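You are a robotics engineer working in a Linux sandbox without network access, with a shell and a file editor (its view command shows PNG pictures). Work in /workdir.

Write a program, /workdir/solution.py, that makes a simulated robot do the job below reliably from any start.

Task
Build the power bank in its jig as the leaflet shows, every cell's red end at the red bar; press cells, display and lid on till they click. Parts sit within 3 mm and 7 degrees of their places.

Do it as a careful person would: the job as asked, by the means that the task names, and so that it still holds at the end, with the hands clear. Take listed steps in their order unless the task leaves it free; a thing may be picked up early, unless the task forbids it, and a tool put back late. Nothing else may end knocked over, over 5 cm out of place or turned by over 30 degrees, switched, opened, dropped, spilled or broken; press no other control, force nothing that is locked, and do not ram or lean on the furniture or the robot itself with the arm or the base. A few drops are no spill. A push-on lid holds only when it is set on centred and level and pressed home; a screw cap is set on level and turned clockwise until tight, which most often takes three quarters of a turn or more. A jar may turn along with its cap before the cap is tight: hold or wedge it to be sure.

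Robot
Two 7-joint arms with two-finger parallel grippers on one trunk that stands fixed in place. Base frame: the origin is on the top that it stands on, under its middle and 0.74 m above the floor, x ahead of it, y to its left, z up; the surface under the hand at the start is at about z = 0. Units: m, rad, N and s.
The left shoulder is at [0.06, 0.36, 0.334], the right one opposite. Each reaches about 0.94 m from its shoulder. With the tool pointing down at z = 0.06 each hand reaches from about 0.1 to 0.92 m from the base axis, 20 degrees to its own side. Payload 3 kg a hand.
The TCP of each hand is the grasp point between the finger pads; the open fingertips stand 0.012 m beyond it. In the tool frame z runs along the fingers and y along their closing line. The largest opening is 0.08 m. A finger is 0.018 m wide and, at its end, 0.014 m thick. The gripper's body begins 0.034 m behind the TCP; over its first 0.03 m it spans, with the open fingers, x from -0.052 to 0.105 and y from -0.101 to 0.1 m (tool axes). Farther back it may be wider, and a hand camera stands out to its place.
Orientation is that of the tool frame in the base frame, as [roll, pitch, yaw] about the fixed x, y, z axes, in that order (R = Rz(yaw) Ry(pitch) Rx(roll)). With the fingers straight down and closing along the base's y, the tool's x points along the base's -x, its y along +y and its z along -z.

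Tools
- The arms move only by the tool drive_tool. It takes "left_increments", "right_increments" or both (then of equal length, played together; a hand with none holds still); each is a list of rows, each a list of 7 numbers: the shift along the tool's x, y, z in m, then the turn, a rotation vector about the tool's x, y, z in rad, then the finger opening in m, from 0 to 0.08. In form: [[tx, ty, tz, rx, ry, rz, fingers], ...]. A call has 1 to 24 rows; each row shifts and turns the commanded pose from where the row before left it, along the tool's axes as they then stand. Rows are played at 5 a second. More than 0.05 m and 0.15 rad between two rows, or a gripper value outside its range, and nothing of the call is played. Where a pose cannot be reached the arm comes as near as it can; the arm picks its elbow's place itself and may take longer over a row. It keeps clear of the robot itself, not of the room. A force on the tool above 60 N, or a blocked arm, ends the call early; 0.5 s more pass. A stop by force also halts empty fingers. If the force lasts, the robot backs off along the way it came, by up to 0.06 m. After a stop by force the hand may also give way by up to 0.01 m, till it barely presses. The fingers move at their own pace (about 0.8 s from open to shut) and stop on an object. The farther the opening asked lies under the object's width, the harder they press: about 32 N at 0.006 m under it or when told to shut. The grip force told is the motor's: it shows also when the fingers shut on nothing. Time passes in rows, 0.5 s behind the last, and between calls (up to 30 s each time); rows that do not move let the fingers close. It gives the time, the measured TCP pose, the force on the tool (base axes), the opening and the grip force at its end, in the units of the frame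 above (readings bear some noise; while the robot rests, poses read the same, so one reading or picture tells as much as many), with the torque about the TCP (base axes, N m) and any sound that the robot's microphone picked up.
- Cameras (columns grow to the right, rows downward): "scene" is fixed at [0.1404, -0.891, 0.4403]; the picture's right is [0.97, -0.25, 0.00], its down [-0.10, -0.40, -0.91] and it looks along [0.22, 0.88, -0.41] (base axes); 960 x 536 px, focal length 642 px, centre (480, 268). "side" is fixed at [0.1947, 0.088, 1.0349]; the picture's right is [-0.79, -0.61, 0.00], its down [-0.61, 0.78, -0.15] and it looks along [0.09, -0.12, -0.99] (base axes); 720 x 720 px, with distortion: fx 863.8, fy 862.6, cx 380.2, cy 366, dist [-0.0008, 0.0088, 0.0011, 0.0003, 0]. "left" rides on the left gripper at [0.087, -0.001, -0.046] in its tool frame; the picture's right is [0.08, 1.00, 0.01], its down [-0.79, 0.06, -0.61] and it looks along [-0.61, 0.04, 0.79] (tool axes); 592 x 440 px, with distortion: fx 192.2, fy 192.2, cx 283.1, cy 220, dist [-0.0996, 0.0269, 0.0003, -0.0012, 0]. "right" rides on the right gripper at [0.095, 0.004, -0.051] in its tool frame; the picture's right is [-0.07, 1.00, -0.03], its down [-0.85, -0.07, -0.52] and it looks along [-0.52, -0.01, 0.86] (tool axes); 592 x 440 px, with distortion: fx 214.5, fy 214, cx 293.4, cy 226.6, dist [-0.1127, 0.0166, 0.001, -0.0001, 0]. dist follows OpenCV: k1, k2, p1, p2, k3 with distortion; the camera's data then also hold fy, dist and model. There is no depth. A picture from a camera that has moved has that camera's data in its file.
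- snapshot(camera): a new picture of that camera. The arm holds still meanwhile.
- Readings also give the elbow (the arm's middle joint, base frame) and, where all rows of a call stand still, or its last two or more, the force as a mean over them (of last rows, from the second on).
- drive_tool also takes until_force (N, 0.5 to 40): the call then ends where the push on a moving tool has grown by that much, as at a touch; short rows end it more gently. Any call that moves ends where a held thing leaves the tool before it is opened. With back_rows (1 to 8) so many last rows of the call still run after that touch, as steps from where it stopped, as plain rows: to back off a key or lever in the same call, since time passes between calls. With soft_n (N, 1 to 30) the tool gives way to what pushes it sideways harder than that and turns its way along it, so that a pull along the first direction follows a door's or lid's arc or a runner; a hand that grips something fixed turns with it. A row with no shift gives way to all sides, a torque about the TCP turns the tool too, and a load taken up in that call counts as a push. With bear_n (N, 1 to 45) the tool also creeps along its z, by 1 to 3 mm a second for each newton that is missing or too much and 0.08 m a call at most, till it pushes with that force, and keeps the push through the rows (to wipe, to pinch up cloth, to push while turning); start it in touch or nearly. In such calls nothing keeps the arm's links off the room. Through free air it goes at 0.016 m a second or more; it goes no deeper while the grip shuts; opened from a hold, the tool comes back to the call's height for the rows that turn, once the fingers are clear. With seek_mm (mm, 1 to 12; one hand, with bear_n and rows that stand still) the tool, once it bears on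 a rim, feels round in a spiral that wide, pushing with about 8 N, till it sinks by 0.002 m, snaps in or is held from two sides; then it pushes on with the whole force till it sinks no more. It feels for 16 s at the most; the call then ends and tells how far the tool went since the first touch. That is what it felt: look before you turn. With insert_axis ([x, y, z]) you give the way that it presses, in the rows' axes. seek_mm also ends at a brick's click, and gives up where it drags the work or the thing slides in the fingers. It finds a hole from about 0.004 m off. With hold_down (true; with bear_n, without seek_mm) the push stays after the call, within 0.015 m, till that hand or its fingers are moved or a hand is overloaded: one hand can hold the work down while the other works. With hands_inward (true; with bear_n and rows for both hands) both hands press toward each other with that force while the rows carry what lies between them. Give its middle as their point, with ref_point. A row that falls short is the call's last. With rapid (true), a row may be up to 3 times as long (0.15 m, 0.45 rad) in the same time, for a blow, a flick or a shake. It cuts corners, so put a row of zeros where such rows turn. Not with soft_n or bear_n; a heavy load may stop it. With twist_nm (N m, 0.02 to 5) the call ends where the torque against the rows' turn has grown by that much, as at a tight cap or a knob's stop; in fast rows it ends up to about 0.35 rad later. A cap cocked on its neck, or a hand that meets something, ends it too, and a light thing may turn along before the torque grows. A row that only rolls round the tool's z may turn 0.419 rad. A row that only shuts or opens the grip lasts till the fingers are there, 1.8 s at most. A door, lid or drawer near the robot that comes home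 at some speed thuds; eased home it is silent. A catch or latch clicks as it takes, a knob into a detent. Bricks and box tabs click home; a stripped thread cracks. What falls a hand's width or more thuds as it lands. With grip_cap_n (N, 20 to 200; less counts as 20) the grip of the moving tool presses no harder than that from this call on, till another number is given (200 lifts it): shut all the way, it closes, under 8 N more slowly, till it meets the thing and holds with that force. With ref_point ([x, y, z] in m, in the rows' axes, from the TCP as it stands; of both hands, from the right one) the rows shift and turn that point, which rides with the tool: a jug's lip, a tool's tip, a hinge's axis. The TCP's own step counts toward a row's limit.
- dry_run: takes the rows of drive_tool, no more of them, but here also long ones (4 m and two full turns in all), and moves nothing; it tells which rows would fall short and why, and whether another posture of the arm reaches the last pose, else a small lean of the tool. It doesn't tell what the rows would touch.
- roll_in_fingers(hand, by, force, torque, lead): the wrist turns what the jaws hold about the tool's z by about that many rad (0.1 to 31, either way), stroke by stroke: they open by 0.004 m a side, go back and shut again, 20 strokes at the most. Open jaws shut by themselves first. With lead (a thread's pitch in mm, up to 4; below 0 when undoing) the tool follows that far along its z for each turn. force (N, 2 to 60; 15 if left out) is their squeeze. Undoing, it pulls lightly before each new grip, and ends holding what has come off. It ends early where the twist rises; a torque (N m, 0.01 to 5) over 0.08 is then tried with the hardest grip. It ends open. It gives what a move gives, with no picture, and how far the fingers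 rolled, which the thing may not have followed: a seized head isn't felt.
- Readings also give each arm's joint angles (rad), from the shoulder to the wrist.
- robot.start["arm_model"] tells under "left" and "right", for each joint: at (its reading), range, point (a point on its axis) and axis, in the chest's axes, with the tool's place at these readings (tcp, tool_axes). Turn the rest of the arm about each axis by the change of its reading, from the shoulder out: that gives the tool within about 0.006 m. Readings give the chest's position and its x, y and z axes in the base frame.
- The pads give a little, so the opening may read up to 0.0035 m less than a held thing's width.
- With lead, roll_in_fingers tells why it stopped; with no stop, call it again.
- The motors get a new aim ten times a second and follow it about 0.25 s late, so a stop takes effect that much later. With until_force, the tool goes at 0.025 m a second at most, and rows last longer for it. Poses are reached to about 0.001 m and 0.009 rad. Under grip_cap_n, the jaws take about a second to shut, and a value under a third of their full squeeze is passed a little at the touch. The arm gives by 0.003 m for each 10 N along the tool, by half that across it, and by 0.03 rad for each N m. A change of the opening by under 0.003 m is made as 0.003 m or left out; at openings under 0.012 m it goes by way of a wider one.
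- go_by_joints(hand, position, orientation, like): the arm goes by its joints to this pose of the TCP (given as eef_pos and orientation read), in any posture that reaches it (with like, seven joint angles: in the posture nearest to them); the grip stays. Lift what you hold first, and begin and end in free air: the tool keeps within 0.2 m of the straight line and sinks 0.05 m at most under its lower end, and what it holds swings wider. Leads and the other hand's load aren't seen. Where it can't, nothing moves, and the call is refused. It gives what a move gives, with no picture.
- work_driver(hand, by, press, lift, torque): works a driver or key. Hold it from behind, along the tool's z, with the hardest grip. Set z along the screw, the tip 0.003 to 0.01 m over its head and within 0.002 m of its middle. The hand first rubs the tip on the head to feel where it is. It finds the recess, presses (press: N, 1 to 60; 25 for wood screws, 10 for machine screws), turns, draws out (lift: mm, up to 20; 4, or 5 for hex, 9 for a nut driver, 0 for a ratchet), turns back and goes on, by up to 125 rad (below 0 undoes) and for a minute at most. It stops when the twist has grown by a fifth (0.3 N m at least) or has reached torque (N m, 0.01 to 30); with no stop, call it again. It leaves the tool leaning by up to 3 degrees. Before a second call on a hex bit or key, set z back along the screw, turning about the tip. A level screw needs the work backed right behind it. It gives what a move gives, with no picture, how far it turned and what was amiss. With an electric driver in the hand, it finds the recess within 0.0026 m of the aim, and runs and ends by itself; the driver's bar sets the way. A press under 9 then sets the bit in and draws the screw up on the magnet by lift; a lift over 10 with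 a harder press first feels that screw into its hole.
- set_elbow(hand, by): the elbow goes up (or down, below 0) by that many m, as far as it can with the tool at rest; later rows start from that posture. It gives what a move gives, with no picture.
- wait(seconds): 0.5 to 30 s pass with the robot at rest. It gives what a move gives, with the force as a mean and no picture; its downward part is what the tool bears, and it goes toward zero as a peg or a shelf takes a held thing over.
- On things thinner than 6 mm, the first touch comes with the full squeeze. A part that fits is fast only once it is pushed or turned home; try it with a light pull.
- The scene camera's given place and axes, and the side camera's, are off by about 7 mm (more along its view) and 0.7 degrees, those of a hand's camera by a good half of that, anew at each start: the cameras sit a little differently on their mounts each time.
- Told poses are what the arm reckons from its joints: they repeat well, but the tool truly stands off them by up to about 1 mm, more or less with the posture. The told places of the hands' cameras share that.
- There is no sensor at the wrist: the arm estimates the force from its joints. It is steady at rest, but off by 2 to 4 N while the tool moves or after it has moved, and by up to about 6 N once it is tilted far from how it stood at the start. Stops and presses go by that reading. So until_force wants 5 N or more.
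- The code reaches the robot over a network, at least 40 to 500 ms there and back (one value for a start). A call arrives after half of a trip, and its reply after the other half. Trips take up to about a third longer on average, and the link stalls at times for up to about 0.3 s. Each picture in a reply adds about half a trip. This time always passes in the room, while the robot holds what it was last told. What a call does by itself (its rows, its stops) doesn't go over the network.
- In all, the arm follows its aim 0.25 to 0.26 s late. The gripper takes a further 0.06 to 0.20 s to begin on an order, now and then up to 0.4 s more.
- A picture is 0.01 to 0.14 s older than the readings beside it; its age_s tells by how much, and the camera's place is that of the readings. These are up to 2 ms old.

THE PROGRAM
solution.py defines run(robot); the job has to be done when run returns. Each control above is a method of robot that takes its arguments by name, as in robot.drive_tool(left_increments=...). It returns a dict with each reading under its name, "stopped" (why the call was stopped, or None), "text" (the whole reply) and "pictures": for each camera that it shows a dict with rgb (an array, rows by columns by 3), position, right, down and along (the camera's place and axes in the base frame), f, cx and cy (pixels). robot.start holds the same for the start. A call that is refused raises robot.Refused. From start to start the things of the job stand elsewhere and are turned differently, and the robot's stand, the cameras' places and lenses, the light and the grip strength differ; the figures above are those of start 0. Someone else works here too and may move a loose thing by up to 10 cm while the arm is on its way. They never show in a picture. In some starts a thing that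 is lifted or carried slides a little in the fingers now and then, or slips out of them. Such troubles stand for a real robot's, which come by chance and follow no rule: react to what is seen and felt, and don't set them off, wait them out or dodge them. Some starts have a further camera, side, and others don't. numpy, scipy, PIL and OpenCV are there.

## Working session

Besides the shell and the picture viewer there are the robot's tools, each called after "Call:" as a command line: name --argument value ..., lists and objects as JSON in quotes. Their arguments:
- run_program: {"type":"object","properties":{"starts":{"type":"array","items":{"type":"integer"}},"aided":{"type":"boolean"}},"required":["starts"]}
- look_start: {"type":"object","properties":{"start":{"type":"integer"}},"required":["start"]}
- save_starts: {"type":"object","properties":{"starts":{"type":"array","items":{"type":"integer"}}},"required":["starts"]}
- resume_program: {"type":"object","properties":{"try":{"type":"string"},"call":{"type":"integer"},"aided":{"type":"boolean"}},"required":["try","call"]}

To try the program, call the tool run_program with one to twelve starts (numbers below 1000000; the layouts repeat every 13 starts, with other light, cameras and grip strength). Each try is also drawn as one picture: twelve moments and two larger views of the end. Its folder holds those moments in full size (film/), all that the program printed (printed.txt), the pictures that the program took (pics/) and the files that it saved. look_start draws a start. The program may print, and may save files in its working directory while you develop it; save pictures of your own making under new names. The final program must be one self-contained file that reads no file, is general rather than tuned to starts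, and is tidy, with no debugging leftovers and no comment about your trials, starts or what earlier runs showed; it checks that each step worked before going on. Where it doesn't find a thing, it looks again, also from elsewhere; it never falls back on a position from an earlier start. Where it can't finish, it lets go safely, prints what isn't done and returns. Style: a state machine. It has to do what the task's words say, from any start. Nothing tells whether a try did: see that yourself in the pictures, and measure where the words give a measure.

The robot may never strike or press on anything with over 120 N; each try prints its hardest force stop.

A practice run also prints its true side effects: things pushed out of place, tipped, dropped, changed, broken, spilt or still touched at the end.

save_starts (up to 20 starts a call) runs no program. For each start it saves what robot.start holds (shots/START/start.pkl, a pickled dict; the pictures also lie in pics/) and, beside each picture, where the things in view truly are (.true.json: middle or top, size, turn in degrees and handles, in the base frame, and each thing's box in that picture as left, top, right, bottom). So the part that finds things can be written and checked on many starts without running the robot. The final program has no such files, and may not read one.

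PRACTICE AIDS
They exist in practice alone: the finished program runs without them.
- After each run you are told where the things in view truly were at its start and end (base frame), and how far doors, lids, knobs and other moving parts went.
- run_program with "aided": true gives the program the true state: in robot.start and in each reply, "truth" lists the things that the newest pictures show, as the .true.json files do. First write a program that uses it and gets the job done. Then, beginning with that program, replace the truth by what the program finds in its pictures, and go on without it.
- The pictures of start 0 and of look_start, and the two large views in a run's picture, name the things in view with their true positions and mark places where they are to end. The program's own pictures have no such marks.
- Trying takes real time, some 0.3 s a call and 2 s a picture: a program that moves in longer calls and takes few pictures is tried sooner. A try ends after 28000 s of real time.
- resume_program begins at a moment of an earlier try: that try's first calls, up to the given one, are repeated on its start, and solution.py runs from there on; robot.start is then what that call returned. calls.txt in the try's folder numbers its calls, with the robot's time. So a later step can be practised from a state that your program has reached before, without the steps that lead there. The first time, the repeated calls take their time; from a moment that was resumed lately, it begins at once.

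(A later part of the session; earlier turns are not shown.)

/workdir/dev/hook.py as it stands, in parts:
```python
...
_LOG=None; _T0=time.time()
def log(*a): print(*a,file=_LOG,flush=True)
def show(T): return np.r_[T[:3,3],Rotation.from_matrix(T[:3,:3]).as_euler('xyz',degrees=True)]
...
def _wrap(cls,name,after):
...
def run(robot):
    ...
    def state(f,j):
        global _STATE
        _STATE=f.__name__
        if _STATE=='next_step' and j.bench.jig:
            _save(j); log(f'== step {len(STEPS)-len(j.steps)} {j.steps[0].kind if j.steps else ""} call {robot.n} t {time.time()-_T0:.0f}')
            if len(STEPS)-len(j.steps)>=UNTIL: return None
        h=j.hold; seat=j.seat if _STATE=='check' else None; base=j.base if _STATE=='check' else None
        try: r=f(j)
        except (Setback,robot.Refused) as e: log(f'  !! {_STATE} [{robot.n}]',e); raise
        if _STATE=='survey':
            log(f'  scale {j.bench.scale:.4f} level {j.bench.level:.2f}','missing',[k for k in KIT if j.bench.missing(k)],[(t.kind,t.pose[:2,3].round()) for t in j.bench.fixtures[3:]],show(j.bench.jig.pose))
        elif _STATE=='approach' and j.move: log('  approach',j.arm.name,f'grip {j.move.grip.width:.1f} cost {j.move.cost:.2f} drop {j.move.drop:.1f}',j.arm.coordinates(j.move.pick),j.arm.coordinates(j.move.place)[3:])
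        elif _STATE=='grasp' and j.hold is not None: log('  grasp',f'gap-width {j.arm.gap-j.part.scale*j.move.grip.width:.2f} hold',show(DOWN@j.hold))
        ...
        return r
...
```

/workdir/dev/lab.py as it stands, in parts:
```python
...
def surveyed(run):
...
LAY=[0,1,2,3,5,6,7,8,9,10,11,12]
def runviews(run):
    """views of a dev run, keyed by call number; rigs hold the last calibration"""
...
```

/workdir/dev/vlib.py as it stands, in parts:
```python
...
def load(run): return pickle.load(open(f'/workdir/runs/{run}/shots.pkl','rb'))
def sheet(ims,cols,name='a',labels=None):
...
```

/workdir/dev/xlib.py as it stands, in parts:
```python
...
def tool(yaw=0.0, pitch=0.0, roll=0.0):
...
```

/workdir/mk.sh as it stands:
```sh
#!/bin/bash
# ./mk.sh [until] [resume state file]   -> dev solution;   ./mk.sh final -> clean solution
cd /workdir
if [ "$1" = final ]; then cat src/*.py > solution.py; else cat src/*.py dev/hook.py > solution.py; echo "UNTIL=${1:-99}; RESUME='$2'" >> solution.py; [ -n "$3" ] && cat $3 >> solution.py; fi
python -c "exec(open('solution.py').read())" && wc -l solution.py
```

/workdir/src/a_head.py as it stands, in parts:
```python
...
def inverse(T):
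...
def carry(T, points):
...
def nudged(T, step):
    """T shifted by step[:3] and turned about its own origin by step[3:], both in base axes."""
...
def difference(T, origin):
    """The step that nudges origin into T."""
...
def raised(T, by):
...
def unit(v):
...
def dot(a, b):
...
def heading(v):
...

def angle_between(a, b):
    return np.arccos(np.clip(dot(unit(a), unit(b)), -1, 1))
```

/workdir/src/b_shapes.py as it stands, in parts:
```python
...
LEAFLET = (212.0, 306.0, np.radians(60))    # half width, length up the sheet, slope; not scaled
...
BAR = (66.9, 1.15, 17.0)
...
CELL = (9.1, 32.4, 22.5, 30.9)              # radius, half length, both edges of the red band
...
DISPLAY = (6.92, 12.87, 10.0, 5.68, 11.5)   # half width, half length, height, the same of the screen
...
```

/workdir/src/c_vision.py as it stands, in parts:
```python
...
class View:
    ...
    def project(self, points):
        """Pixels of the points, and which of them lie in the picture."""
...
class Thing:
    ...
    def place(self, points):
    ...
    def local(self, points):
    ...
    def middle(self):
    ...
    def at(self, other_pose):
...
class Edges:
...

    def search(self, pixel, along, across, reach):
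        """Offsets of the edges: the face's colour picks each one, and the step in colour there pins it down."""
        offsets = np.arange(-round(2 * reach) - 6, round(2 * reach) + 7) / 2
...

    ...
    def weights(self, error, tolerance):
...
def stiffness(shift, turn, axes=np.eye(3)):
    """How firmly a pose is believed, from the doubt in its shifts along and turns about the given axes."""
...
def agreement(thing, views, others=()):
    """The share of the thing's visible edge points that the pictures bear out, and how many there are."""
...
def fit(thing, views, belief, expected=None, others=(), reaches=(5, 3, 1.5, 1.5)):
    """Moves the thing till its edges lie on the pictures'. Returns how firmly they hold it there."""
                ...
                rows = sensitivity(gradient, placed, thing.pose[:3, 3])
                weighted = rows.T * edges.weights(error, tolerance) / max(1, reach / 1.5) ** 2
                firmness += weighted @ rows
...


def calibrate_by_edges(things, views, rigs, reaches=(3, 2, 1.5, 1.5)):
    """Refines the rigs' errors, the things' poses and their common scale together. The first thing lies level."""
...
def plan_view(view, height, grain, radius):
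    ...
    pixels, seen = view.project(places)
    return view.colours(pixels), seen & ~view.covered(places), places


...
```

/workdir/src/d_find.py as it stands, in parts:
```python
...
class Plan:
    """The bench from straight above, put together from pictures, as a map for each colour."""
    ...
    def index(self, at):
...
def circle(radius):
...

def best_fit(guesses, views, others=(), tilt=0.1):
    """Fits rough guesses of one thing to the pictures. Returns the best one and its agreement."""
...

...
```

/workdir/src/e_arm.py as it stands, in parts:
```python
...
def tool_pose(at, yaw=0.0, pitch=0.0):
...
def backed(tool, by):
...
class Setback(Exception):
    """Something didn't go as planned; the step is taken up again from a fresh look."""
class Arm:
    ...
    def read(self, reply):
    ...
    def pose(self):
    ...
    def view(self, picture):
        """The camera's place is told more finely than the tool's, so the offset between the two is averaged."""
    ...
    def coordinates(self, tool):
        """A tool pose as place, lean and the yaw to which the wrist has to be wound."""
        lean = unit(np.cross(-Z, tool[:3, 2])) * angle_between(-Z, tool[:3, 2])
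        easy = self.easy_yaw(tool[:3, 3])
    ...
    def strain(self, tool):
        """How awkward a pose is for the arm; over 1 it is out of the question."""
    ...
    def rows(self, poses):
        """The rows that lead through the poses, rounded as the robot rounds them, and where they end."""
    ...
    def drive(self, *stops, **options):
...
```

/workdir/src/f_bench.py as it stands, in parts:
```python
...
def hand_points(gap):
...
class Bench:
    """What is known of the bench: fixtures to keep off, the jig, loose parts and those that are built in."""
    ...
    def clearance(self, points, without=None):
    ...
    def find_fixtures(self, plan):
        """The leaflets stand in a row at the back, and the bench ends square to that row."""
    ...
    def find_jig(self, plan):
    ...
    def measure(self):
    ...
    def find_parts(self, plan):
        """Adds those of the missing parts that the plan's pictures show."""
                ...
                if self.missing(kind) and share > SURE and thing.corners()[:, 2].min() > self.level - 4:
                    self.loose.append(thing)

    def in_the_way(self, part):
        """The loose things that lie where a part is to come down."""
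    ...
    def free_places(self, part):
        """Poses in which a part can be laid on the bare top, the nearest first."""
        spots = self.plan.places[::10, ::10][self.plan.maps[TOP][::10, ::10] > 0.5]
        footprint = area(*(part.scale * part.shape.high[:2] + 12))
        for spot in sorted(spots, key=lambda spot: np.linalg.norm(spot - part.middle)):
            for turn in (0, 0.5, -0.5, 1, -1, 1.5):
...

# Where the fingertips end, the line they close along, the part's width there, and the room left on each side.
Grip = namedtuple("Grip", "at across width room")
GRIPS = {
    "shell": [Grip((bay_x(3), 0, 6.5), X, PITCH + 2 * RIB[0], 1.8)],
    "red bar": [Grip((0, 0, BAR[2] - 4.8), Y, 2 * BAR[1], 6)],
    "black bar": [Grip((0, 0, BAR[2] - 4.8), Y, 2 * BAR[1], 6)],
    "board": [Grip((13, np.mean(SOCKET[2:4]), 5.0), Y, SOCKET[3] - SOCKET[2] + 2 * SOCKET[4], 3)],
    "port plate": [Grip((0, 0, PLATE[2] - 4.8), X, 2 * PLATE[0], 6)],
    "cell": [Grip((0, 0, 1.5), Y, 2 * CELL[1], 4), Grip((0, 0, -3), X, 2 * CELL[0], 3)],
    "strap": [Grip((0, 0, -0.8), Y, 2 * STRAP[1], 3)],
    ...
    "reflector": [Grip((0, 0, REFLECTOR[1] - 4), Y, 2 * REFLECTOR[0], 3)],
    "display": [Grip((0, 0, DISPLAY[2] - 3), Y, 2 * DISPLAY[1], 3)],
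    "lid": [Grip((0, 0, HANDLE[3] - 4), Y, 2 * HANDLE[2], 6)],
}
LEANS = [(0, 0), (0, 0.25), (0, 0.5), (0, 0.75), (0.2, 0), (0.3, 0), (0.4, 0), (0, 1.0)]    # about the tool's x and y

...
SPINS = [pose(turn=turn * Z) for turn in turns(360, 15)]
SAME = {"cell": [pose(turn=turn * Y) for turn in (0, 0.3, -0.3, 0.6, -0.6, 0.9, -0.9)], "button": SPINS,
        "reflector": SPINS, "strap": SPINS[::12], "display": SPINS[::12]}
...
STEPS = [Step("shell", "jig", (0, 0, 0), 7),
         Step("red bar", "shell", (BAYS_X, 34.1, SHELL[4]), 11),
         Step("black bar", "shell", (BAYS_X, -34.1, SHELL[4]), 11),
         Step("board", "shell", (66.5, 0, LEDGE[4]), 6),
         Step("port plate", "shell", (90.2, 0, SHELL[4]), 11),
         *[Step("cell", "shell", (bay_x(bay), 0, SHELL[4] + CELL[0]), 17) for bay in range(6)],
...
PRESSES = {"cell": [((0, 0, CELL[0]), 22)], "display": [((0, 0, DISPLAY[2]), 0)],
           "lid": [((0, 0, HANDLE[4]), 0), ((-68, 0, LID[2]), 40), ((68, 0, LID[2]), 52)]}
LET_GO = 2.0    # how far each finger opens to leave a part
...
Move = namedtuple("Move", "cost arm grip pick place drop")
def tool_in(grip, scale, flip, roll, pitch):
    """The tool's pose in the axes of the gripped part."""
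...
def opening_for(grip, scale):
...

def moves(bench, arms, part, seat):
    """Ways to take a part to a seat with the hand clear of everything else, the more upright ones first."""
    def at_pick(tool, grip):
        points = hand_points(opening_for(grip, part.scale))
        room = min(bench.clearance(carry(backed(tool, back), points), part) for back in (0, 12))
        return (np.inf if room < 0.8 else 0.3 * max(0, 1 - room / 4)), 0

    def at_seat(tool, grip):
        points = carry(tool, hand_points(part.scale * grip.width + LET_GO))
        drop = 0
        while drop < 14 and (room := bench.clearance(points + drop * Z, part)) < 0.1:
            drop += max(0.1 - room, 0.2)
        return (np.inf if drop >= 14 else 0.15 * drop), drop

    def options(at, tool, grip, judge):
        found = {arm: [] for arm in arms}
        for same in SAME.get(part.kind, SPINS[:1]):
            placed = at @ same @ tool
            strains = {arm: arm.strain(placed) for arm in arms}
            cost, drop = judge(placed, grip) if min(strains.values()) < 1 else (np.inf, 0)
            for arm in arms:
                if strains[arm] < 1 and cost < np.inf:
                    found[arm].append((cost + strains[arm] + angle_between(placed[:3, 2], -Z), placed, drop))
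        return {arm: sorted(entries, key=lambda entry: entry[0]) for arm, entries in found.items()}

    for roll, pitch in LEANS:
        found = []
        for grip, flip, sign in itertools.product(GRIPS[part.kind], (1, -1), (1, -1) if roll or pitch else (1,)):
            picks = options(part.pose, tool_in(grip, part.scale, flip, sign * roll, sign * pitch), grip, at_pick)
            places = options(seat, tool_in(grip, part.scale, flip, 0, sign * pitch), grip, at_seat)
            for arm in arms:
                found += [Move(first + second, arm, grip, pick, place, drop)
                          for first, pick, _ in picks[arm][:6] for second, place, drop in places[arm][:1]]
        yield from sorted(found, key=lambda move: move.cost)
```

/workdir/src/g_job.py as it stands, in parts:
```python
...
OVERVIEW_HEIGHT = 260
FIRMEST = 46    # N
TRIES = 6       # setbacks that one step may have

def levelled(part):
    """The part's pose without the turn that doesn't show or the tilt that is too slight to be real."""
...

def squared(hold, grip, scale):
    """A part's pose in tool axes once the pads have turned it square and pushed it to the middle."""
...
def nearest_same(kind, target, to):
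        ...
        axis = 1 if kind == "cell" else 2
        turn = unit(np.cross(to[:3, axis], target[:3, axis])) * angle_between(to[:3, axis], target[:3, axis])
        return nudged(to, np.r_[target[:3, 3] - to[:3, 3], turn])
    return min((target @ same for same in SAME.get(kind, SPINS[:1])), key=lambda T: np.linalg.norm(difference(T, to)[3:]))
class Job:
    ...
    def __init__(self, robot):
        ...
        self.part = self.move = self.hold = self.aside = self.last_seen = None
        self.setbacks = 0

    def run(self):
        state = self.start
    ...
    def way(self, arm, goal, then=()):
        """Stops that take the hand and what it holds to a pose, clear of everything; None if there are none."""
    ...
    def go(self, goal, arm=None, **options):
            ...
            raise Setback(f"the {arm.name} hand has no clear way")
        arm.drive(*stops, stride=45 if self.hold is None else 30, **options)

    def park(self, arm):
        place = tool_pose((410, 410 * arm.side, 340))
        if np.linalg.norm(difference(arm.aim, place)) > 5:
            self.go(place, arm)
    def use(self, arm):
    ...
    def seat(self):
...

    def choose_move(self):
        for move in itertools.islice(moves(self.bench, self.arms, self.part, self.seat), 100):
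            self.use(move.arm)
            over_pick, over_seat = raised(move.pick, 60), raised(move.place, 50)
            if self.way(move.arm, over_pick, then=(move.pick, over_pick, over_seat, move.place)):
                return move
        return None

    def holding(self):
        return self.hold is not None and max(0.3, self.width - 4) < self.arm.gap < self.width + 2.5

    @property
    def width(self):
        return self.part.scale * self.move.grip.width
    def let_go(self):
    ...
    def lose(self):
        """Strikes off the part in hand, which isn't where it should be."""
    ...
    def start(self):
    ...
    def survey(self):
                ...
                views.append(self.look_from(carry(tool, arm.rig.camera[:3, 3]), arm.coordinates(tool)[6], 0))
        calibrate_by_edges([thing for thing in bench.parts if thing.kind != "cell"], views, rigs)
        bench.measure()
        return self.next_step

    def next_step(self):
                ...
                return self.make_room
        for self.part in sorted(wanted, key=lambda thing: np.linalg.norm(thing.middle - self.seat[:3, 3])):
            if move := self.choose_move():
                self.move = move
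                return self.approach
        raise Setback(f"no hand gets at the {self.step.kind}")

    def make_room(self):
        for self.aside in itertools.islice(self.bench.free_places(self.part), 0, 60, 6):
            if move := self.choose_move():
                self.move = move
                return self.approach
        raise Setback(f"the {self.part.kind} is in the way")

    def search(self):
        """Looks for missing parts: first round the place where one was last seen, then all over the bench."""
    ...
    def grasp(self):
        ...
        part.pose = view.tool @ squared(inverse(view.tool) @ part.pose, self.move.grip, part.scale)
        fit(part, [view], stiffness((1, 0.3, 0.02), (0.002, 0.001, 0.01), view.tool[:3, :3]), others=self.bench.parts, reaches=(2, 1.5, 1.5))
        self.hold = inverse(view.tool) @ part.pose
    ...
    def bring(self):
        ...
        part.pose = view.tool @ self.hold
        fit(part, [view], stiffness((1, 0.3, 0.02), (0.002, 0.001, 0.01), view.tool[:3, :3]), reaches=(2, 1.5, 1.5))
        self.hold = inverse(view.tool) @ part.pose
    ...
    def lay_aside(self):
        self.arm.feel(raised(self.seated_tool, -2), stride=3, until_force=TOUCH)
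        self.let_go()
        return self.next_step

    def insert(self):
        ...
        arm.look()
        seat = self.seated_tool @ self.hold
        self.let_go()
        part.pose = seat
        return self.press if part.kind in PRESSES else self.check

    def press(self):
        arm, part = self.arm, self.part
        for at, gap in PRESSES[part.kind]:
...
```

```bash
cd /workdir && cut -c1-250 runs/012_start5/log.txt | head -24; cat > dev/t9.py <<'E'
exec(open('lab.py').read())
V,rigs=runviews('012_start4')
for n,s in V.S.items():
    if s['state'] in('grasp','bring','insert'):
        v=V[n]; 
        if s['state']=='grasp': h=[x['hold'] for m,x in V.S.items() if m>n][0]
        t=v.part.at(v.tool@h); fit(t,[v],stiffness((3,3,3),(.05,.05,.05)),reaches=(3,2,1.5,1.5)); print(n,s['state'],t.kind,difference(inverse(v.tool)@t.pose,h)*(1,1,1,57.3,57.3,57.3),np.array(agreement(t,[v])),s['pic'].get('age_s'))
E
cd dev && python t9.py; sed -n 135,147p ../runs/012_start4/calls.txt | tr '\n' ';'; sed -n 206,216p ../runs/012_start4/calls.txt | tr '\n' ';'
```

```text
  scale 0.9607 level -7.89 missing [] [('leaflet', array([500.,  30.])), ('beyond', array([ 507., -485.]))] [292.93  19.94  -0.21  -0.01   0.02 -89.14]
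== step 0 shell call 119 t 193
    sight [126, 129] [-0.09  0.12 -1.22 -0.96  0.01 -0.11] [0.98 0.93] foot -0.74
    sight [126, 129, 132] [ 0.08 -0.13  0.34 -1.28 -0.04 -0.02] [0.98 0.94 0.94] foot 0.47
    home 1 [-0.53 -0.3  -0.61  1.61  1.35 -2.94]
  approach left grip 25.1 cost 0.52 drop 0.0 [446.44  47.81  10.82   0.    -0.     0.     0.01] [ 0.    0.   -0.    0.02]
    [134] feel [-0.33 -0.59 -0.25] z 10.57 F [0.6 0.4 1.2] gap 28.20
  grasp gap-width -1.31 hold [ -0.33 -12.4  -18.04   0.04   0.13 -89.81]
  bring hold change [-0.51  0.02 -0.   -0.03 -0.02 -0.16]
    home 1 [-0.06  0.03 -0.71  1.94 -2.12  0.99]
    [143] feel [-0.36  0.43  0.42] z 18.22 F [-0.8  0.5  2.3] gap 22.80
    verdict [0.96 0.95] [-0.19  0.05  0.57 -0.17  0.03 -0.26]
== step 1 red bar call 152 t 232
  !! next_step [152] no hand gets at the red bar
  recover -> next_step
== step 1 red bar call 153 t 233
  !! next_step [153] no hand gets at the red bar
  recover -> next_step
== step 1 red bar call 154 t 235
  !! next_step [154] no hand gets at the red bar
  recover -> next_step
== step 1 red bar call 155 t 236
  !! next_step [155] no hand gets at the red bar
  recover -> next_step
137 grasp shell [ 0.15  0.13 -0.17 -0.44 -0.01 -0.4 ] [  0.92 179.  ] 0.048
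141 bring shell [ 0.13  0.08 -0.21 -0.4   0.03 -0.38] [  0.67 179.  ] 0.017
146 insert shell [ 0.12  0.14 -0.19 -0.43 -0.09 -0.36] [  0.85 179.  ] 0.049
148 insert shell [ 0.1   0.11 -0.19 -0.41 -0.12 -0.36] [  0.85 179.  ] 0.039
150 insert shell [ 0.17  0.09 -0.8  -0.39  0.17 -0.83] [  0.87 179.  ] 0.034
152 insert shell [ 0.22  0.09 -0.86 -0.3   0.24 -0.76] [  0.88 179.  ] 0.022
175 grasp red bar [ 0.33  0.2  -1.12 -0.61  0.76 -0.01] [ 0.83 80.  ] 0.043
179 bring red bar [ 0.38  0.26 -1.07 -0.81  0.74  0.06] [ 0.98 80.  ] 0.024
184 insert red bar [ 0.17  0.18 -0.71 -0.76  0.42  0.05] [ 0.91 80.  ] 0.043
186 insert red bar [ 0.78  0.   -3.53  0.22  2.62  0.07] [  0.82 103.  ] 0.029
208 grasp black bar [-0.15  0.07  0.43 -0.19 -0.43 -0.01] [ 0.95 53.  ] 0.031
212 bring black bar [ 0.51 -0.3  -1.38  1.29  0.99  0.  ] [  0.93 101.  ] 0.026
135 204.6 s drive_tool;136 205.9 s drive_tool;137 206.1 s snapshot;138 207.8 s drive_tool;139 208.0 s dry_run;140 210.7 s drive_tool;141 210.9 s snapshot;142 212.6 s drive_tool;143 214.1 s drive_tool;144 215.7 s drive_tool;145 217.2 s drive_tool;146 217.4 s snapshot;147 219.3 s drive_tool;206 307.2 s drive_tool;207 308.6 s drive_tool;208 308.8 s snapshot;209 310.5 s drive_tool;210 310.7 s dry_run;211 313.8 s drive_tool;212 314.0 s snapshot;213 315.7 s drive_tool;214 317.2 s drive_tool;215 318.5 s drive_tool;216 319.9 s drive_tool;
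```

```bash
cd /workdir && cat > dev/t9.py <<'E'
exec(open('lab.py').read())
V,rigs=runviews('012_start4')
bar=[t for t in V[164].things if t.kind=='red bar'][0]
ims=[]
for n in (170,198,201,204):
    v=V[n]
    for x in(-50,50):
        c=v.project(bar.place((x,0,0)))[0]; k=5
        im=cv2.warpAffine(v.raw,np.array([[k,0,180-k*c[0]],[0,k,180-k*c[1]]]),(360,360),flags=cv2.INTER_CUBIC)
        for p in [(xx,y,0) for xx in range(x-20,x+21,5) for y in(-1.15,1.15)]:
            cv2.circle(im,tuple(np.round((v.project(bar.place(p))[0]-c)*k+180).astype(int)),1,(0,255,255),-1)
        ims.append(im)
sheet(ims,4)
E
cd dev && python t9.py
```

```text
(no output)
```

View /workdir/v/a.png

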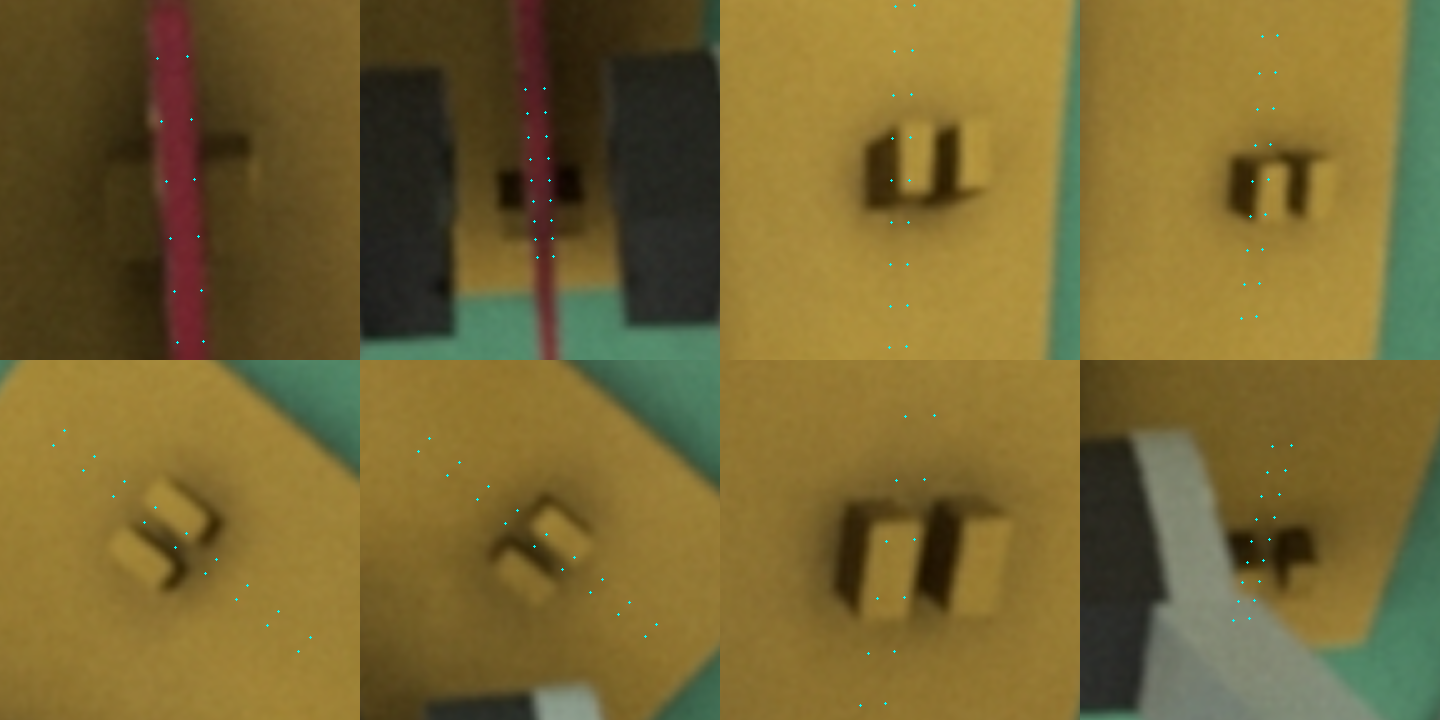

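```bash
cd /workdir
cat >> dev/lab.py <<'E'
class FakeRobot:
    def __init__(s,k): s.start=pickle.load(open(f'/workdir/shots/{k}/start.pkl','rb'))
def offline_bench(k):
    arms=[Arm(FakeRobot(k),n) for n in('right','left')]; b=Bench(arms); f=f'/workdir/runs/005_start{k}/bench.pkl'
    if not os.path.exists(f):
        V,rigs,P,T=surveyed(f'005_start{k}'); plan=Plan(V,6); b.find_fixtures(plan); b.find_jig(plan); calibrate_by_edges([b.jig],V,list(rigs.values())); b.measure(); b.find_parts(plan)
        t=lambda t:(t.kind,t.pose,t.scale); pickle.dump((t(b.jig),[t(x) for x in b.fixtures],[t(x) for x in b.loose]),open(f,'wb'))
    j,F,L=pickle.load(open(f,'rb')); b.jig=Thing(*j); b.measure(); b.fixtures=[Thing(*x) for x in F]; b.loose=[Thing(*x) for x in L]
    for x in b.loose: x.pose=levelled(x)
    return b,arms
E
cat > dev/t9.py <<'E'
exec(open('lab.py').read())
for k in LAY:
    b,arms=offline_bench(k); L=min([t for t in b.fixtures if t.kind=='leaflet'],key=lambda t:abs(t.pose[1,3])); st=L.pose@pose(turn=-LEAFLET[2]*X)
    for part in b.loose:
        best=max(b.clearance(carry(part.pose@same@tool_in(g,b.scale,f,0,0),hand_points(opening_for(g,b.scale))),part) for g in GRIPS[part.kind] for f in(1,-1) for same in SAME.get(part.kind,SPINS[:1])[:1 if part.kind=='cell' else 99])
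        if best<2.0: print(k,part.kind,'upright clearance %.1f'%best,'at',part.middle.round(),'rel leaflet',carry(inverse(st),part.middle)[:2].round(),round(np.degrees(heading((inverse(st)@part.pose)[:3,0]))))
E
cd dev && time python t9.py
```

```text
0 red bar upright clearance -0.9 at [451. 163.  13.] rel leaflet [-223.  -41.] 0
1 cell upright clearance -0.2 at [145. -67.   4.] rel leaflet [-122. -364.] -136
1 cell upright clearance -1.8 at [481. -22.   8.] rel leaflet [-142.  -25.] 73
1 red bar upright clearance -1.6 at [466.  49.   8.] rel leaflet [-215.  -35.] -1
1 reflector upright clearance 0.2 at [  79. -226.   -1.] rel leaflet [  32. -441.] 86
2 red bar upright clearance -1.9 at [515. 235.  10.] rel leaflet [-217.  -36.] 0
2 black bar upright clearance 0.9 at [477. 238.   9.] rel leaflet [-217.  -74.] 0
2 port plate upright clearance -18.3 at [ -41. -264.    6.] rel leaflet [ 318. -559.] 3
2 display upright clearance -1.5 at [ 552. -240.    2.] rel leaflet [255.  32.] 111
2 button upright clearance -2.1 at [124. -74.   3.] rel leaflet [ 117. -406.] 88
3 lid upright clearance -0.2 at [ 500. -229.   19.] rel leaflet [193. -63.] 0
3 cell upright clearance -3.4 at [134.  82.   2.] rel leaflet [-131. -416.] 100
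3 cell upright clearance -1.9 at [530. 124.   6.] rel leaflet [-159.  -19.] -113
3 red bar upright clearance -1.9 at [505. 192.   6.] rel leaflet [-227.  -41.] 0
3 display upright clearance 0.7 at [ 411. -145.    0.] rel leaflet [ 106. -148.] -177
5 cell upright clearance -5.6 at [164.  41.   1.] rel leaflet [ -16. -336.] 156
5 red bar upright clearance -1.3 at [463. 232.   5.] rel leaflet [-203.  -34.] 0
6 cell upright clearance -9.6 at [172. 244.   2.] rel leaflet [-267. -368.] -180
6 red bar upright clearance 1.0 at [462. 194.   4.] rel leaflet [-252.  -74.] -5
6 display upright clearance -18.4 at [131. -54.  -5.] rel leaflet [  35. -374.] -179
6 button upright clearance -16.1 at [ 159. -400.   -3.] rel leaflet [ 374. -304.] 106
7 cell upright clearance 0.8 at [354. 111.   4.] rel leaflet [-140. -183.] 32
7 red bar upright clearance -1.9 at [491. 196.   5.] rel leaflet [-222.  -44.] 1
7 display upright clearance -6.7 at [ 212. -371.   -3.] rel leaflet [ 337. -337.] -154
8 red bar upright clearance -35.1 at [525. 123.  10.] rel leaflet [-102.  -30.] -1
8 black bar upright clearance 0.1 at [483. 127.   8.] rel leaflet [-103.  -72.] 0
8 display upright clearance -3.8 at [295.  34.   3.] rel leaflet [   4. -252.] -179
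9 shell upright clearance -2.2 at [156.  14.   9.] rel leaflet [ -54. -349.] -173
9 red bar upright clearance 1.5 at [447. 232.   8.] rel leaflet [-248.  -41.] 0
9 display upright clearance -22.9 at [ 181. -285.    2.] rel leaflet [ 246. -349.] -144
9 reflector upright clearance -3.6 at [ 401. -340.    2.] rel leaflet [ 318. -134.] 85
10 cell upright clearance -0.1 at [ 76. 200.   1.] rel leaflet [-198. -409.] -38
10 display upright clearance -1.4 at [ 486. -301.   -2.] rel leaflet [265.  43.] -167
11 lid upright clearance -0.8 at [ 453. -199.   19.] rel leaflet [243. -63.] 1
11 red bar upright clearance -1.8 at [464. 222.   4.] rel leaflet [-178.  -47.] 1
11 reflector upright clearance -4.1 at [163.  20.  -1.] rel leaflet [  19. -350.] 89
real	5m46.205s
user	5m24.781s
sys	0m1.424s
```

```bash
cd /workdir && cat > dev/ed.py <<'E'
import re
def sub(f,a,b):
    f='/workdir/'+f; s=open(f).read(); assert s.count(a)==1,(f,a,s.count(a)); open(f,'w').write(s.replace(a,b))
def between(f,a,b,new):
    """replace from marker a up to (not including) marker b"""
    f='/workdir/'+f; s=open(f).read(); assert s.count(a)==1,(f,a,s.count(a)); i=s.index(a); j=s.index(b,i+1) if b else len(s); open(f,'w').write(s[:i]+new+s[j:])
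A,B,C,D,E,F,G='src/a_head.py src/b_shapes.py src/c_vision.py src/d_find.py src/e_arm.py src/f_bench.py src/g_job.py'.split(); H='dev/hook.py'
E
python - <<'EOF'
exec(open('/workdir/dev/ed.py').read())
sub(C,"weighted = rows.T * edges.weights(error, tolerance) / max(1, reach / 1.5) ** 2","weighted = rows.T * edges.weights(error, tolerance) / max(1, reach / 1.5) ** 2 / (1 + edges.count / 60)")
sub(F,'''# Where the fingertips end, the line they close along, the part's width there, and the room left on each side.
Grip = namedtuple("Grip", "at across width room")''','''# Where the fingertips end, the line they close along, the part's width there, the room left on each side,
# and how much the grip is frowned on.
Grip = namedtuple("Grip", "at across width room cost", defaults=[0])
BAR_GRIPS = [Grip((x, 0, BAR[2] - 4.8), Y, 2 * BAR[1], 6, abs(x) / 40) for x in (0, 20, -20, 36, -36, 54, -54)]''')
sub(F,'"red bar": [Grip((0, 0, BAR[2] - 4.8), Y, 2 * BAR[1], 6)],','"red bar": BAR_GRIPS,')
sub(F,'"black bar": [Grip((0, 0, BAR[2] - 4.8), Y, 2 * BAR[1], 6)],','"black bar": BAR_GRIPS,')
sub(F,'''Grip((0, 0, -3), X, 2 * CELL[0], 3)],''','''*[Grip((0, y, -3), X, 2 * CELL[0], 3, 0.5 + abs(y) / 40) for y in (0, 14, -14)]],''')
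sub(F,'''Y, 2 * DISPLAY[1], 3)],''','''Y, 2 * DISPLAY[1], 3), Grip((0, 0, DISPLAY[2] - 4), X, 2 * DISPLAY[0], 3, 0.5)],''')
sub(F,'''LEANS = [(0, 0), (0, 0.25), (0, 0.5), (0, 0.75), (0.2, 0), (0.3, 0), (0.4, 0), (0, 1.0)] ''','''LEANS = [(0, 0), (0, 0.25), (0, 0.5), (0.12, 0), (0, 0.75), (0.2, 0), (0.28, 0), (0.35, 0), (0.42, 0), (0, 1.0)] ''')
between(F,'def moves(',None,'''def moves(bench, arms, part, seat):
    """Ways to take a part to a seat with the hand clear of everything else, the more upright ones first."""
    def at_pick(tool, grip):
        points = hand_points(opening_for(grip, part.scale))
        room = min(bench.clearance(carry(backed(tool, back), points), part) for back in (0, 12))
        return (np.inf if room < 0.8 else 0.3 * max(0, 1 - room / 4)), 0

    def at_seat(tool, grip):
        points = carry(tool, hand_points(part.scale * grip.width + LET_GO))
        drop, most = 0, 11 if part.kind == "cell" else 1.5
        while drop < most and (room := bench.clearance(points + drop * Z, part)) < 0.1:
            drop += max(0.1 - room, 0.2)
        return (np.inf if drop >= most else 0.1 * drop), drop

    def options(at, tool, grip, judge):
        found = {arm: [] for arm in arms}
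        for same in SAME.get(part.kind, SPINS[:1]):
            placed = at @ same @ tool
            strains = {arm: arm.strain(placed) for arm in arms}
            cost, drop = judge(placed, grip) if min(strains.values()) < 1 else (np.inf, 0)
            for arm in arms:
                if strains[arm] < 1 and cost < np.inf:
                    found[arm].append((cost + strains[arm] + 2 * angle_between(placed[:3, 2], -Z), placed, drop))
        return {arm: sorted(entries, key=lambda entry: entry[0]) for arm, entries in found.items()}

    for roll, pitch in LEANS:
        found = []
        for grip, flip, sign in itertools.product(GRIPS[part.kind], (1, -1), (1, -1) if roll or pitch else (1,)):
            picks = options(part.pose, tool_in(grip, part.scale, flip, sign * roll, sign * pitch), grip, at_pick)
            if any(picks.values()):
                places = options(seat, tool_in(grip, part.scale, flip, 0, sign * pitch), grip, at_seat)
                for arm in arms:
                    cost = grip.cost + max(0, -arm.side * part.middle[1]) / 150
                    found += [Move(cost + first + second, arm, grip, pick, place, drop)
                              for first, pick, _ in picks[arm][:6] for second, place, drop in places[arm][:1]]
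        yield from sorted(found, key=lambda move: move.cost)
''')
sub(G,"place = tool_pose((410, 410 * arm.side, 340))","place = tool_pose((370, 460 * arm.side, 380), -arm.side * np.pi / 2)")
sub(G,'''stride=45 if self.hold is None else 30, **options)
''','''stride=45 if self.hold is None else 30, **options)
        if np.linalg.norm(difference(arm.pose, goal) * (1, 1, 1, 100, 100, 100)) > 5 and "out of reach" not in arm.text:
            arm.aim = arm.pose
            arm.drive(goal, **options)
''')
sub(G,"stiffness((1, 0.3, 0.02), (0.002, 0.001, 0.01), view.tool[:3, :3]), others","stiffness((1, 0.3, 0.01), (1e-4, 1e-4, 0.01), view.tool[:3, :3]), others")
sub(G,"stiffness((1, 0.3, 0.02), (0.002, 0.001, 0.01), view.tool[:3, :3]), reaches","stiffness((1, 0.3, 0.01), (1e-4, 1e-4, 0.01), view.tool[:3, :3]), reaches")
between(G,'    def choose_move','    def holding','''    def choose_move(self):
        """Picks the best way to take the part to its seat that hasn't just gone wrong. Tells whether there is one."""
        for move in itertools.islice(moves(self.bench, self.arms, self.part, self.seat), 60):
            if not any(move.arm is old.arm and np.allclose(move.pick / NEAR, old.pick / NEAR, atol=1) for old in self.tried):
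                self.use(move.arm)
                over_pick, over_seat = raised(move.pick, 60), raised(move.place, 50)
                if self.way(move.arm, over_pick, then=(move.pick, over_pick, over_seat, move.place)):
                    self.move = move
                    self.tried.append(move)
                    return True
        return False

''')
sub(G,"FIRMEST = 46 ","NEAR = np.array([0.1, 0.1, 0.1, 3])     # poses whose columns differ by less count as one\nFIRMEST = 46 ")
sub(G,"""        self.setbacks = 0

    def run""","""        self.setbacks, self.tried = 0, []

    def run""")
sub(G,"""        self.setbacks = 0
        return self.next_step""","""        self.setbacks, self.tried = 0, []
        return self.next_step""")
between(G,'        for self.part in sorted(wanted','    def search','''        for self.part in sorted(wanted, key=lambda thing: np.linalg.norm(thing.middle - self.seat[:3, 3])):
            if self.choose_move():
                return self.approach
        return self.make_room

    def make_room(self):
        """Lays a part on a free place: it is in the way, or can't be gripped well where it is."""
        for self.aside in itertools.islice(self.bench.free_places(self.part), 0, 60, 10):
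            if self.choose_move():
                return self.approach
        self.tried = []
        raise Setback(f"no hand gets at the {self.part.kind}")

''')
sub(F,"for spot in sorted(spots, key=lambda spot: np.linalg.norm(spot - part.middle)):","handy = np.array([330, np.clip(part.middle[1], -250, 250), 0])\n        for spot in sorted(spots, key=lambda spot: np.linalg.norm((spot - handy) * (2, 1, 0))):")
sub(F,"on the bare top, the nearest first.","on the bare top, the handiest first.")
sub(G,'''            self.let_go()
            self.lose()
''','''            seat = self.seated_tool @ self.hold
            self.let_go()
            if self.aside is None and np.linalg.norm(difference(self.part.pose, seat)[:2]) < 3:
                self.part.pose = seat
                return self.press if self.part.kind in PRESSES else self.check
            self.lose()
''')
sub(H,"    return v\n_wrap(Arm,'look'","""    if j.hold is not None and r.get('truth'):
        t=j.part.at(v.tool@j.hold); c=[x for x in r['truth'] if KIND.get(x['name'])==t.kind]
        if c:
            x=min(c,key=lambda x:np.linalg.norm(1000*np.array(x['centre'])-t.middle)); d=1000*np.array(x['centre'])-t.middle
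            if np.abs(d).max()>1.3 or (x['tilt']>1 and t.kind!='cell'): log(f'    [{v.n}] TRUTH off',d@v.tool[:3,:3],'tilt',x['tilt'])
    return v
KIND={'power bank shell':'shell','red contact bar':'red bar','black contact bar':'black bar','power bank board':'board','port plate':'port plate','cell strap':'strap','lamp reflector':'reflector','power button':'button','round cell':'cell','charge display':'display','power bank lid':'lid'}
_wrap(Arm,'look'""")
sub(H,"def log(*a): print(*a,file=_LOG,flush=True)","_print=print\ndef log(*a): _print(*a,file=_LOG,flush=True)\ndef print(*a):\n    if not a[0].startswith('Setback'): _print(' '.join(a)[:40])")
sub(H,"log('  approach',j.arm.name,f'grip {j.move.grip.width:.1f} cost {j.move.cost:.2f} drop {j.move.drop:.1f}',j.arm.coordinates(j.move.pick),j.arm.coordinates(j.move.place)[3:])","log('  approach',j.arm.name,f'grip {j.move.grip.width:.0f} at {j.move.grip.at[0]:.0f} cost {j.move.cost:.1f} drop {j.move.drop:.1f}',j.move.pick[:3,3].round(),j.arm.coordinates(j.move.pick)[[3,4,6]],j.arm.coordinates(j.move.place)[[3,4,6]])")
EOF
cat > dev/t9.py <<'E'
exec(open('lab.py').read())
for k in LAY:
    b,arms=offline_bench(k); t0=time.time()
    for st in STEPS:
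        base=next(t for t in b.parts if t.kind==st.base); seat=base.pose@pose(b.scale*np.array(st.at))
        W=sorted([t for t in b.loose if t.kind==st.kind],key=lambda t:np.linalg.norm(t.middle-seat[:3,3]))
        for x in b.in_the_way(W[0].at(seat)): print(k,x.kind,'in the way'); x.pose=next(b.free_places(x)); print('  ->',show(x.pose))
        for part in W:
            m=next(moves(b,arms,part,seat),None)
            if m: break
        tag=''
        if not m: fp=next(b.free_places(part)) if b.plan else pose((330,330,b.level)); m=next(moves(b,arms,part,fp),None); tag='STAGED'
        if not m: print(k,st.kind,'NONE',part.middle.round())
        elif tag or m.grip.cost or angle_between(m.pick[:3,2],-Z)>0.1: print(k,st.kind,tag,m.arm.name,np.array(m.grip.at[:2]),f'w {m.grip.width:.0f} drop {m.drop:.1f}',m.pick[:2,3].round(),m.arm.coordinates(m.pick)[[3,4,6]])
        b.loose.remove(part); part.pose=seat; b.built.append(part)
E
sed -i 's/x.pose=next(b.free_places(x)); print(.  ->.,show(x.pose))/x.pose=pose((330,400,b.level))/' dev/t9.py; cd dev && time python t9.py
```

```text
0 lid in the way
0 red bar  left [-36   0] w 2 drop 0.0 [446. 199.] [-0.02 -0.05 -1.46]
0 cell  right [0 0] w 18 drop 9.0 [402.  38.] [ 0.   -0.    0.45]
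0 cell  left [0 0] w 18 drop 9.0 [232. 288.] [ 0.01 -0.01  0.75]
0 strap  right [0 0] w 18 drop 0.7 [ 327. -274.] [-0.02  0.17  1.68]
0 display  right [0 0] w 26 drop 0.5 [ 347. -455.] [-0.05  0.24  0.22]
1 red bar  left [-36   0] w 2 drop 0.0 [463.  87.] [-0.   -0.09 -1.51]
1 cell  right [0 0] w 18 drop 5.3 [236. -43.] [ 0.   -0.01  3.4 ]
1 cell  left [0 0] w 65 drop 7.0 [477. -22.] [-0.06 -0.29 -0.23]
1 strap  right [0 0] w 18 drop 0.6 [ 308. -382.] [ 0.02 -0.21  1.63]
1 display  right [0 0] w 26 drop 0.6 [ 231. -224.] [-0.01  0.25  0.04]
1 reflector  right [0 0] w 15 drop 1.5 [  79. -223.] [-0.24  0.06  4.45]
1 lid  right [0 0] w 14 drop 0.0 [ 491. -471.] [ 0.15 -0.02  3.02]
2 red bar  left [-36   0] w 2 drop 0.0 [517. 270.] [-0.01 -0.04 -1.64]
2 port plate NONE [ -41. -264.    6.]
2 cell  right [0 0] w 18 drop 8.7 [159. 244.] [0.01 0.   2.13]
2 strap  right [0 0] w 18 drop 0.7 [ 307. -160.] [0.03 0.11 1.41]
2 display NONE [ 552. -240.    2.]
2 button  right [0 0] w 11 drop 0.0 [127. -74.] [0.02 0.25 3.05]
2 lid NONE [ 318. -307.   13.]
3 red bar  left [-20   0] w 2 drop 0.0 [504. 212.] [-0.01 -0.03 -1.53]
3 cell  left [0 0] w 18 drop 5.2 [324. 110.] [ 0.  0. -0.]
3 cell  right [0 0] w 65 drop 6.7 [138.  82.] [-0.05  0.3   3.36]
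3 cell  left [0 0] w 65 drop 5.5 [521. 129.] [-0.35 -0.72 -3.48]
3 cell  left [0 0] w 65 drop 6.7 [203. 265.] [ 0.15  0.26 -3.64]
3 strap  right [0 0] w 18 drop 0.6 [ 348. -235.] [-0.    0.12  1.61]
3 lid  right [0 0] w 14 drop 0.0 [ 498. -229.] [ 0.   -0.12  1.61]
5 red bar  left [-54   0] w 2 drop 0.0 [462. 285.] [-0.04 -0.03 -1.56]
5 cell  right [0 0] w 65 drop 6.5 [165.  45.] [-0.29  0.09  4.31]
5 cell  right [ 0 14] w 18 drop 8.7 [194. 265.] [0.   0.01 2.62]
5 cell  left [0 0] w 18 drop 9.5 [318. 368.] [ 0.02 -0.01  0.98]
5 display  right [0 0] w 26 drop 0.4 [371. -71.] [-0.06  0.24  0.24]
6 cell  right [0 0] w 65 drop 7.0 [170. 240.] [ 0.29 -0.11  4.61]
6 cell  left [0 0] w 65 drop 7.0 [286. 326.] [-0.11 -0.04  0.34]
6 strap  right [0 0] w 18 drop 0.0 [ 271. -245.] [-0.02 -0.18  1.45]
6 display NONE [131. -54.  -5.]
6 button NONE [ 159. -400.   -3.]
7 red bar  left [-36   0] w 2 drop 0.0 [489. 230.] [ 0.   -0.   -1.52]
7 cell  left [0 0] w 18 drop 4.9 [353. 110.] [ 0.06 -0.09 -2.55]
7 cell  left [0 0] w 18 drop 8.7 [196.  55.] [-0.01  0.01 -2.72]
7 cell  left [0 0] w 65 drop 6.4 [180. 229.] [ 0.22  0.2  -3.93]
7 cell  left [0 0] w 18 drop 9.4 [299. 298.] [ 0.   -0.01  0.41]
7 strap  right [0 0] w 18 drop 0.7 [ 295. -247.] [-0.02  0.14  1.68]
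7 display NONE [ 212. -371.   -3.]
8 display in the way
8 red bar  left [-54   0] w 2 drop 0.0 [525. 181.] [-0.04 -0.44 -1.66]
8 black bar  left [0 0] w 2 drop 0.0 [481. 127.] [-0.01 -0.14 -1.66]
8 strap  right [0 0] w 18 drop 0.0 [ 304. -279.] [0.01 0.14 1.48]
8 display  left [0 0] w 26 drop 0.7 [333. 400.] [ 0.    0.25 -0.  ]
9 shell  left [-13.   0.] w 25 drop 0.0 [162.   2.] [-0.05  0.26 -2.94]
9 cell  left [0 0] w 18 drop 5.1 [332. 153.] [-0.    0.    0.11]
9 strap  right [0 0] w 18 drop 0.7 [ 309. -200.] [-0.    0.14  1.65]
9 display NONE [ 181. -285.    2.]
9 reflector NONE [ 401. -340.    2.]
9 lid  right [0 0] w 14 drop 0.0 [ 461. -287.] [0.15 0.02 3.32]
10 cell  left [0 0] w 65 drop 7.0 [ 73. 197.] [ 0.22 -0.2  -2.32]
10 cell  left [0 0] w 18 drop 10.6 [212. 380.] [-0.15  0.2  -2.49]
10 strap  right [0 0] w 18 drop 0.0 [ 227. -226.] [-0.01 -0.16  1.48]
10 display  right [0 0] w 26 drop 0.7 [ 487. -304.] [0.25 0.03 1.71]
11 red bar  left [-54   0] w 2 drop 0.0 [462. 278.] [-0.25  0.02 -1.54]
11 cell  left [0 0] w 18 drop 9.0 [112. 111.] [ 0.01 -0.   -1.86]
11 strap  right [0 0] w 18 drop 0.7 [ 303. -204.] [-0.    0.16  1.6 ]
11 display  right [0 0] w 26 drop 0.5 [ 364. -350.] [-0.22  0.12  1.05]
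11 reflector  left [0 0] w 15 drop 0.0 [164.  23.] [-0.22  0.13 -2.09]
11 lid  right [0 0] w 14 drop 0.0 [ 453. -202.] [0.25 0.01 1.6 ]
12 cell  left [0 0] w 18 drop 5.1 [233. 121.] [-0.    0.    0.02]
12 strap  right [0 0] w 18 drop 0.7 [ 329. -317.] [-0.03  0.17  1.72]
12 reflector  right [0 0] w 15 drop 0.9 [ 352. -439.] [-0.11 -0.07  2.09]
real	1m19.173s
user	1m14.678s
sys	0m0.262s
```

```bash
cd /workdir && python - <<'EOF'
exec(open('/workdir/dev/ed.py').read())
between(G,'def levelled(','def squared','')
sub(D,'''def best_fit(''','''def levelled(thing):
    """The thing's pose without a turn that doesn't show or a tilt that is too slight to be real."""
    axes = thing.pose[:3, :3]
    if thing.kind == "cell":
        across = unit(np.cross(axes[:, 1], Z))
        axes = np.c_[across, axes[:, 1], np.cross(across, axes[:, 1])]
    up = axes[2].copy()
    size, top = thing.shape.high - thing.shape.low, np.abs(up).argmax()
    up[np.abs(up) * np.hypot(size, size[top]) < 3.6] = 0
    axes = pose(turn=turn_between(axes @ up, Z))[:3, :3] @ axes
    return pose(thing.middle, Rotation.from_matrix(axes).as_rotvec()) @ pose(-thing.scale * thing.local(thing.middle))


def best_fit(''')
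sub(A,'''def angle_between(a, b):
    return np.arccos(np.clip(dot(unit(a), unit(b)), -1, 1))
''','''def angle_between(a, b):
    return np.arccos(np.clip(dot(unit(a), unit(b)), -1, 1))


def turn_between(a, b):
    return unit(np.cross(a, b)) * angle_between(a, b)
''')
sub(E,"lean = unit(np.cross(-Z, tool[:3, 2])) * angle_between(-Z, tool[:3, 2])","lean = turn_between(-Z, tool[:3, 2])")
sub(G,'''        turn = unit(np.cross(to[:3, axis], target[:3, axis])) * angle_between(to[:3, axis], target[:3, axis])
        return nudged(to, np.r_[target[:3, 3] - to[:3, 3], turn])''','''        return nudged(to, np.r_[target[:3, 3] - to[:3, 3], turn_between(to[:3, axis], target[:3, axis])])''')
sub(F,"                    self.loose.append(thing)\n","                    self.loose.append(thing.at(levelled(thing)))\n")
sub(F,'11 if part.kind == "cell" else 1.5','11 if part.kind == "cell" else 2')
sub(G,'''        calibrate_by_edges([thing for thing in bench.parts if thing.kind != "cell"], views, rigs)
        bench.measure()
''','''        calibrate_by_edges([thing for thing in bench.parts if thing.kind in ("jig", "shell", "lid", "board")], views, rigs)
        bench.measure()
        for thing in bench.parts:
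            thing.pose = levelled(thing)
''')
EOF
sed -i 's/pose((330,330,b.level))/pose((330,450*np.sign(part.middle[1]),b.level))/' dev/t9.py; cd dev && python t9.py | grep "STAGED\|NONE"; cd ..; ./mk.sh
```

```text
1 strap NONE [ 310. -382.    7.]
2 port plate NONE [ -41. -264.    6.]
2 display NONE [ 552. -240.    2.]
2 lid NONE [ 318. -307.   13.]
6 display NONE [131. -55.  -5.]
6 button NONE [ 159. -400.   -3.]
7 display STAGED right [0 0] w 14 drop 0.0 [ 220. -367.] [-0.35  0.66  0.49]
9 display STAGED right [0 0] w 14 drop 0.0 [ 183. -283.] [-0.16  0.19  3.85]
9 reflector NONE [ 401. -340.    2.]
1835 solution.py
```

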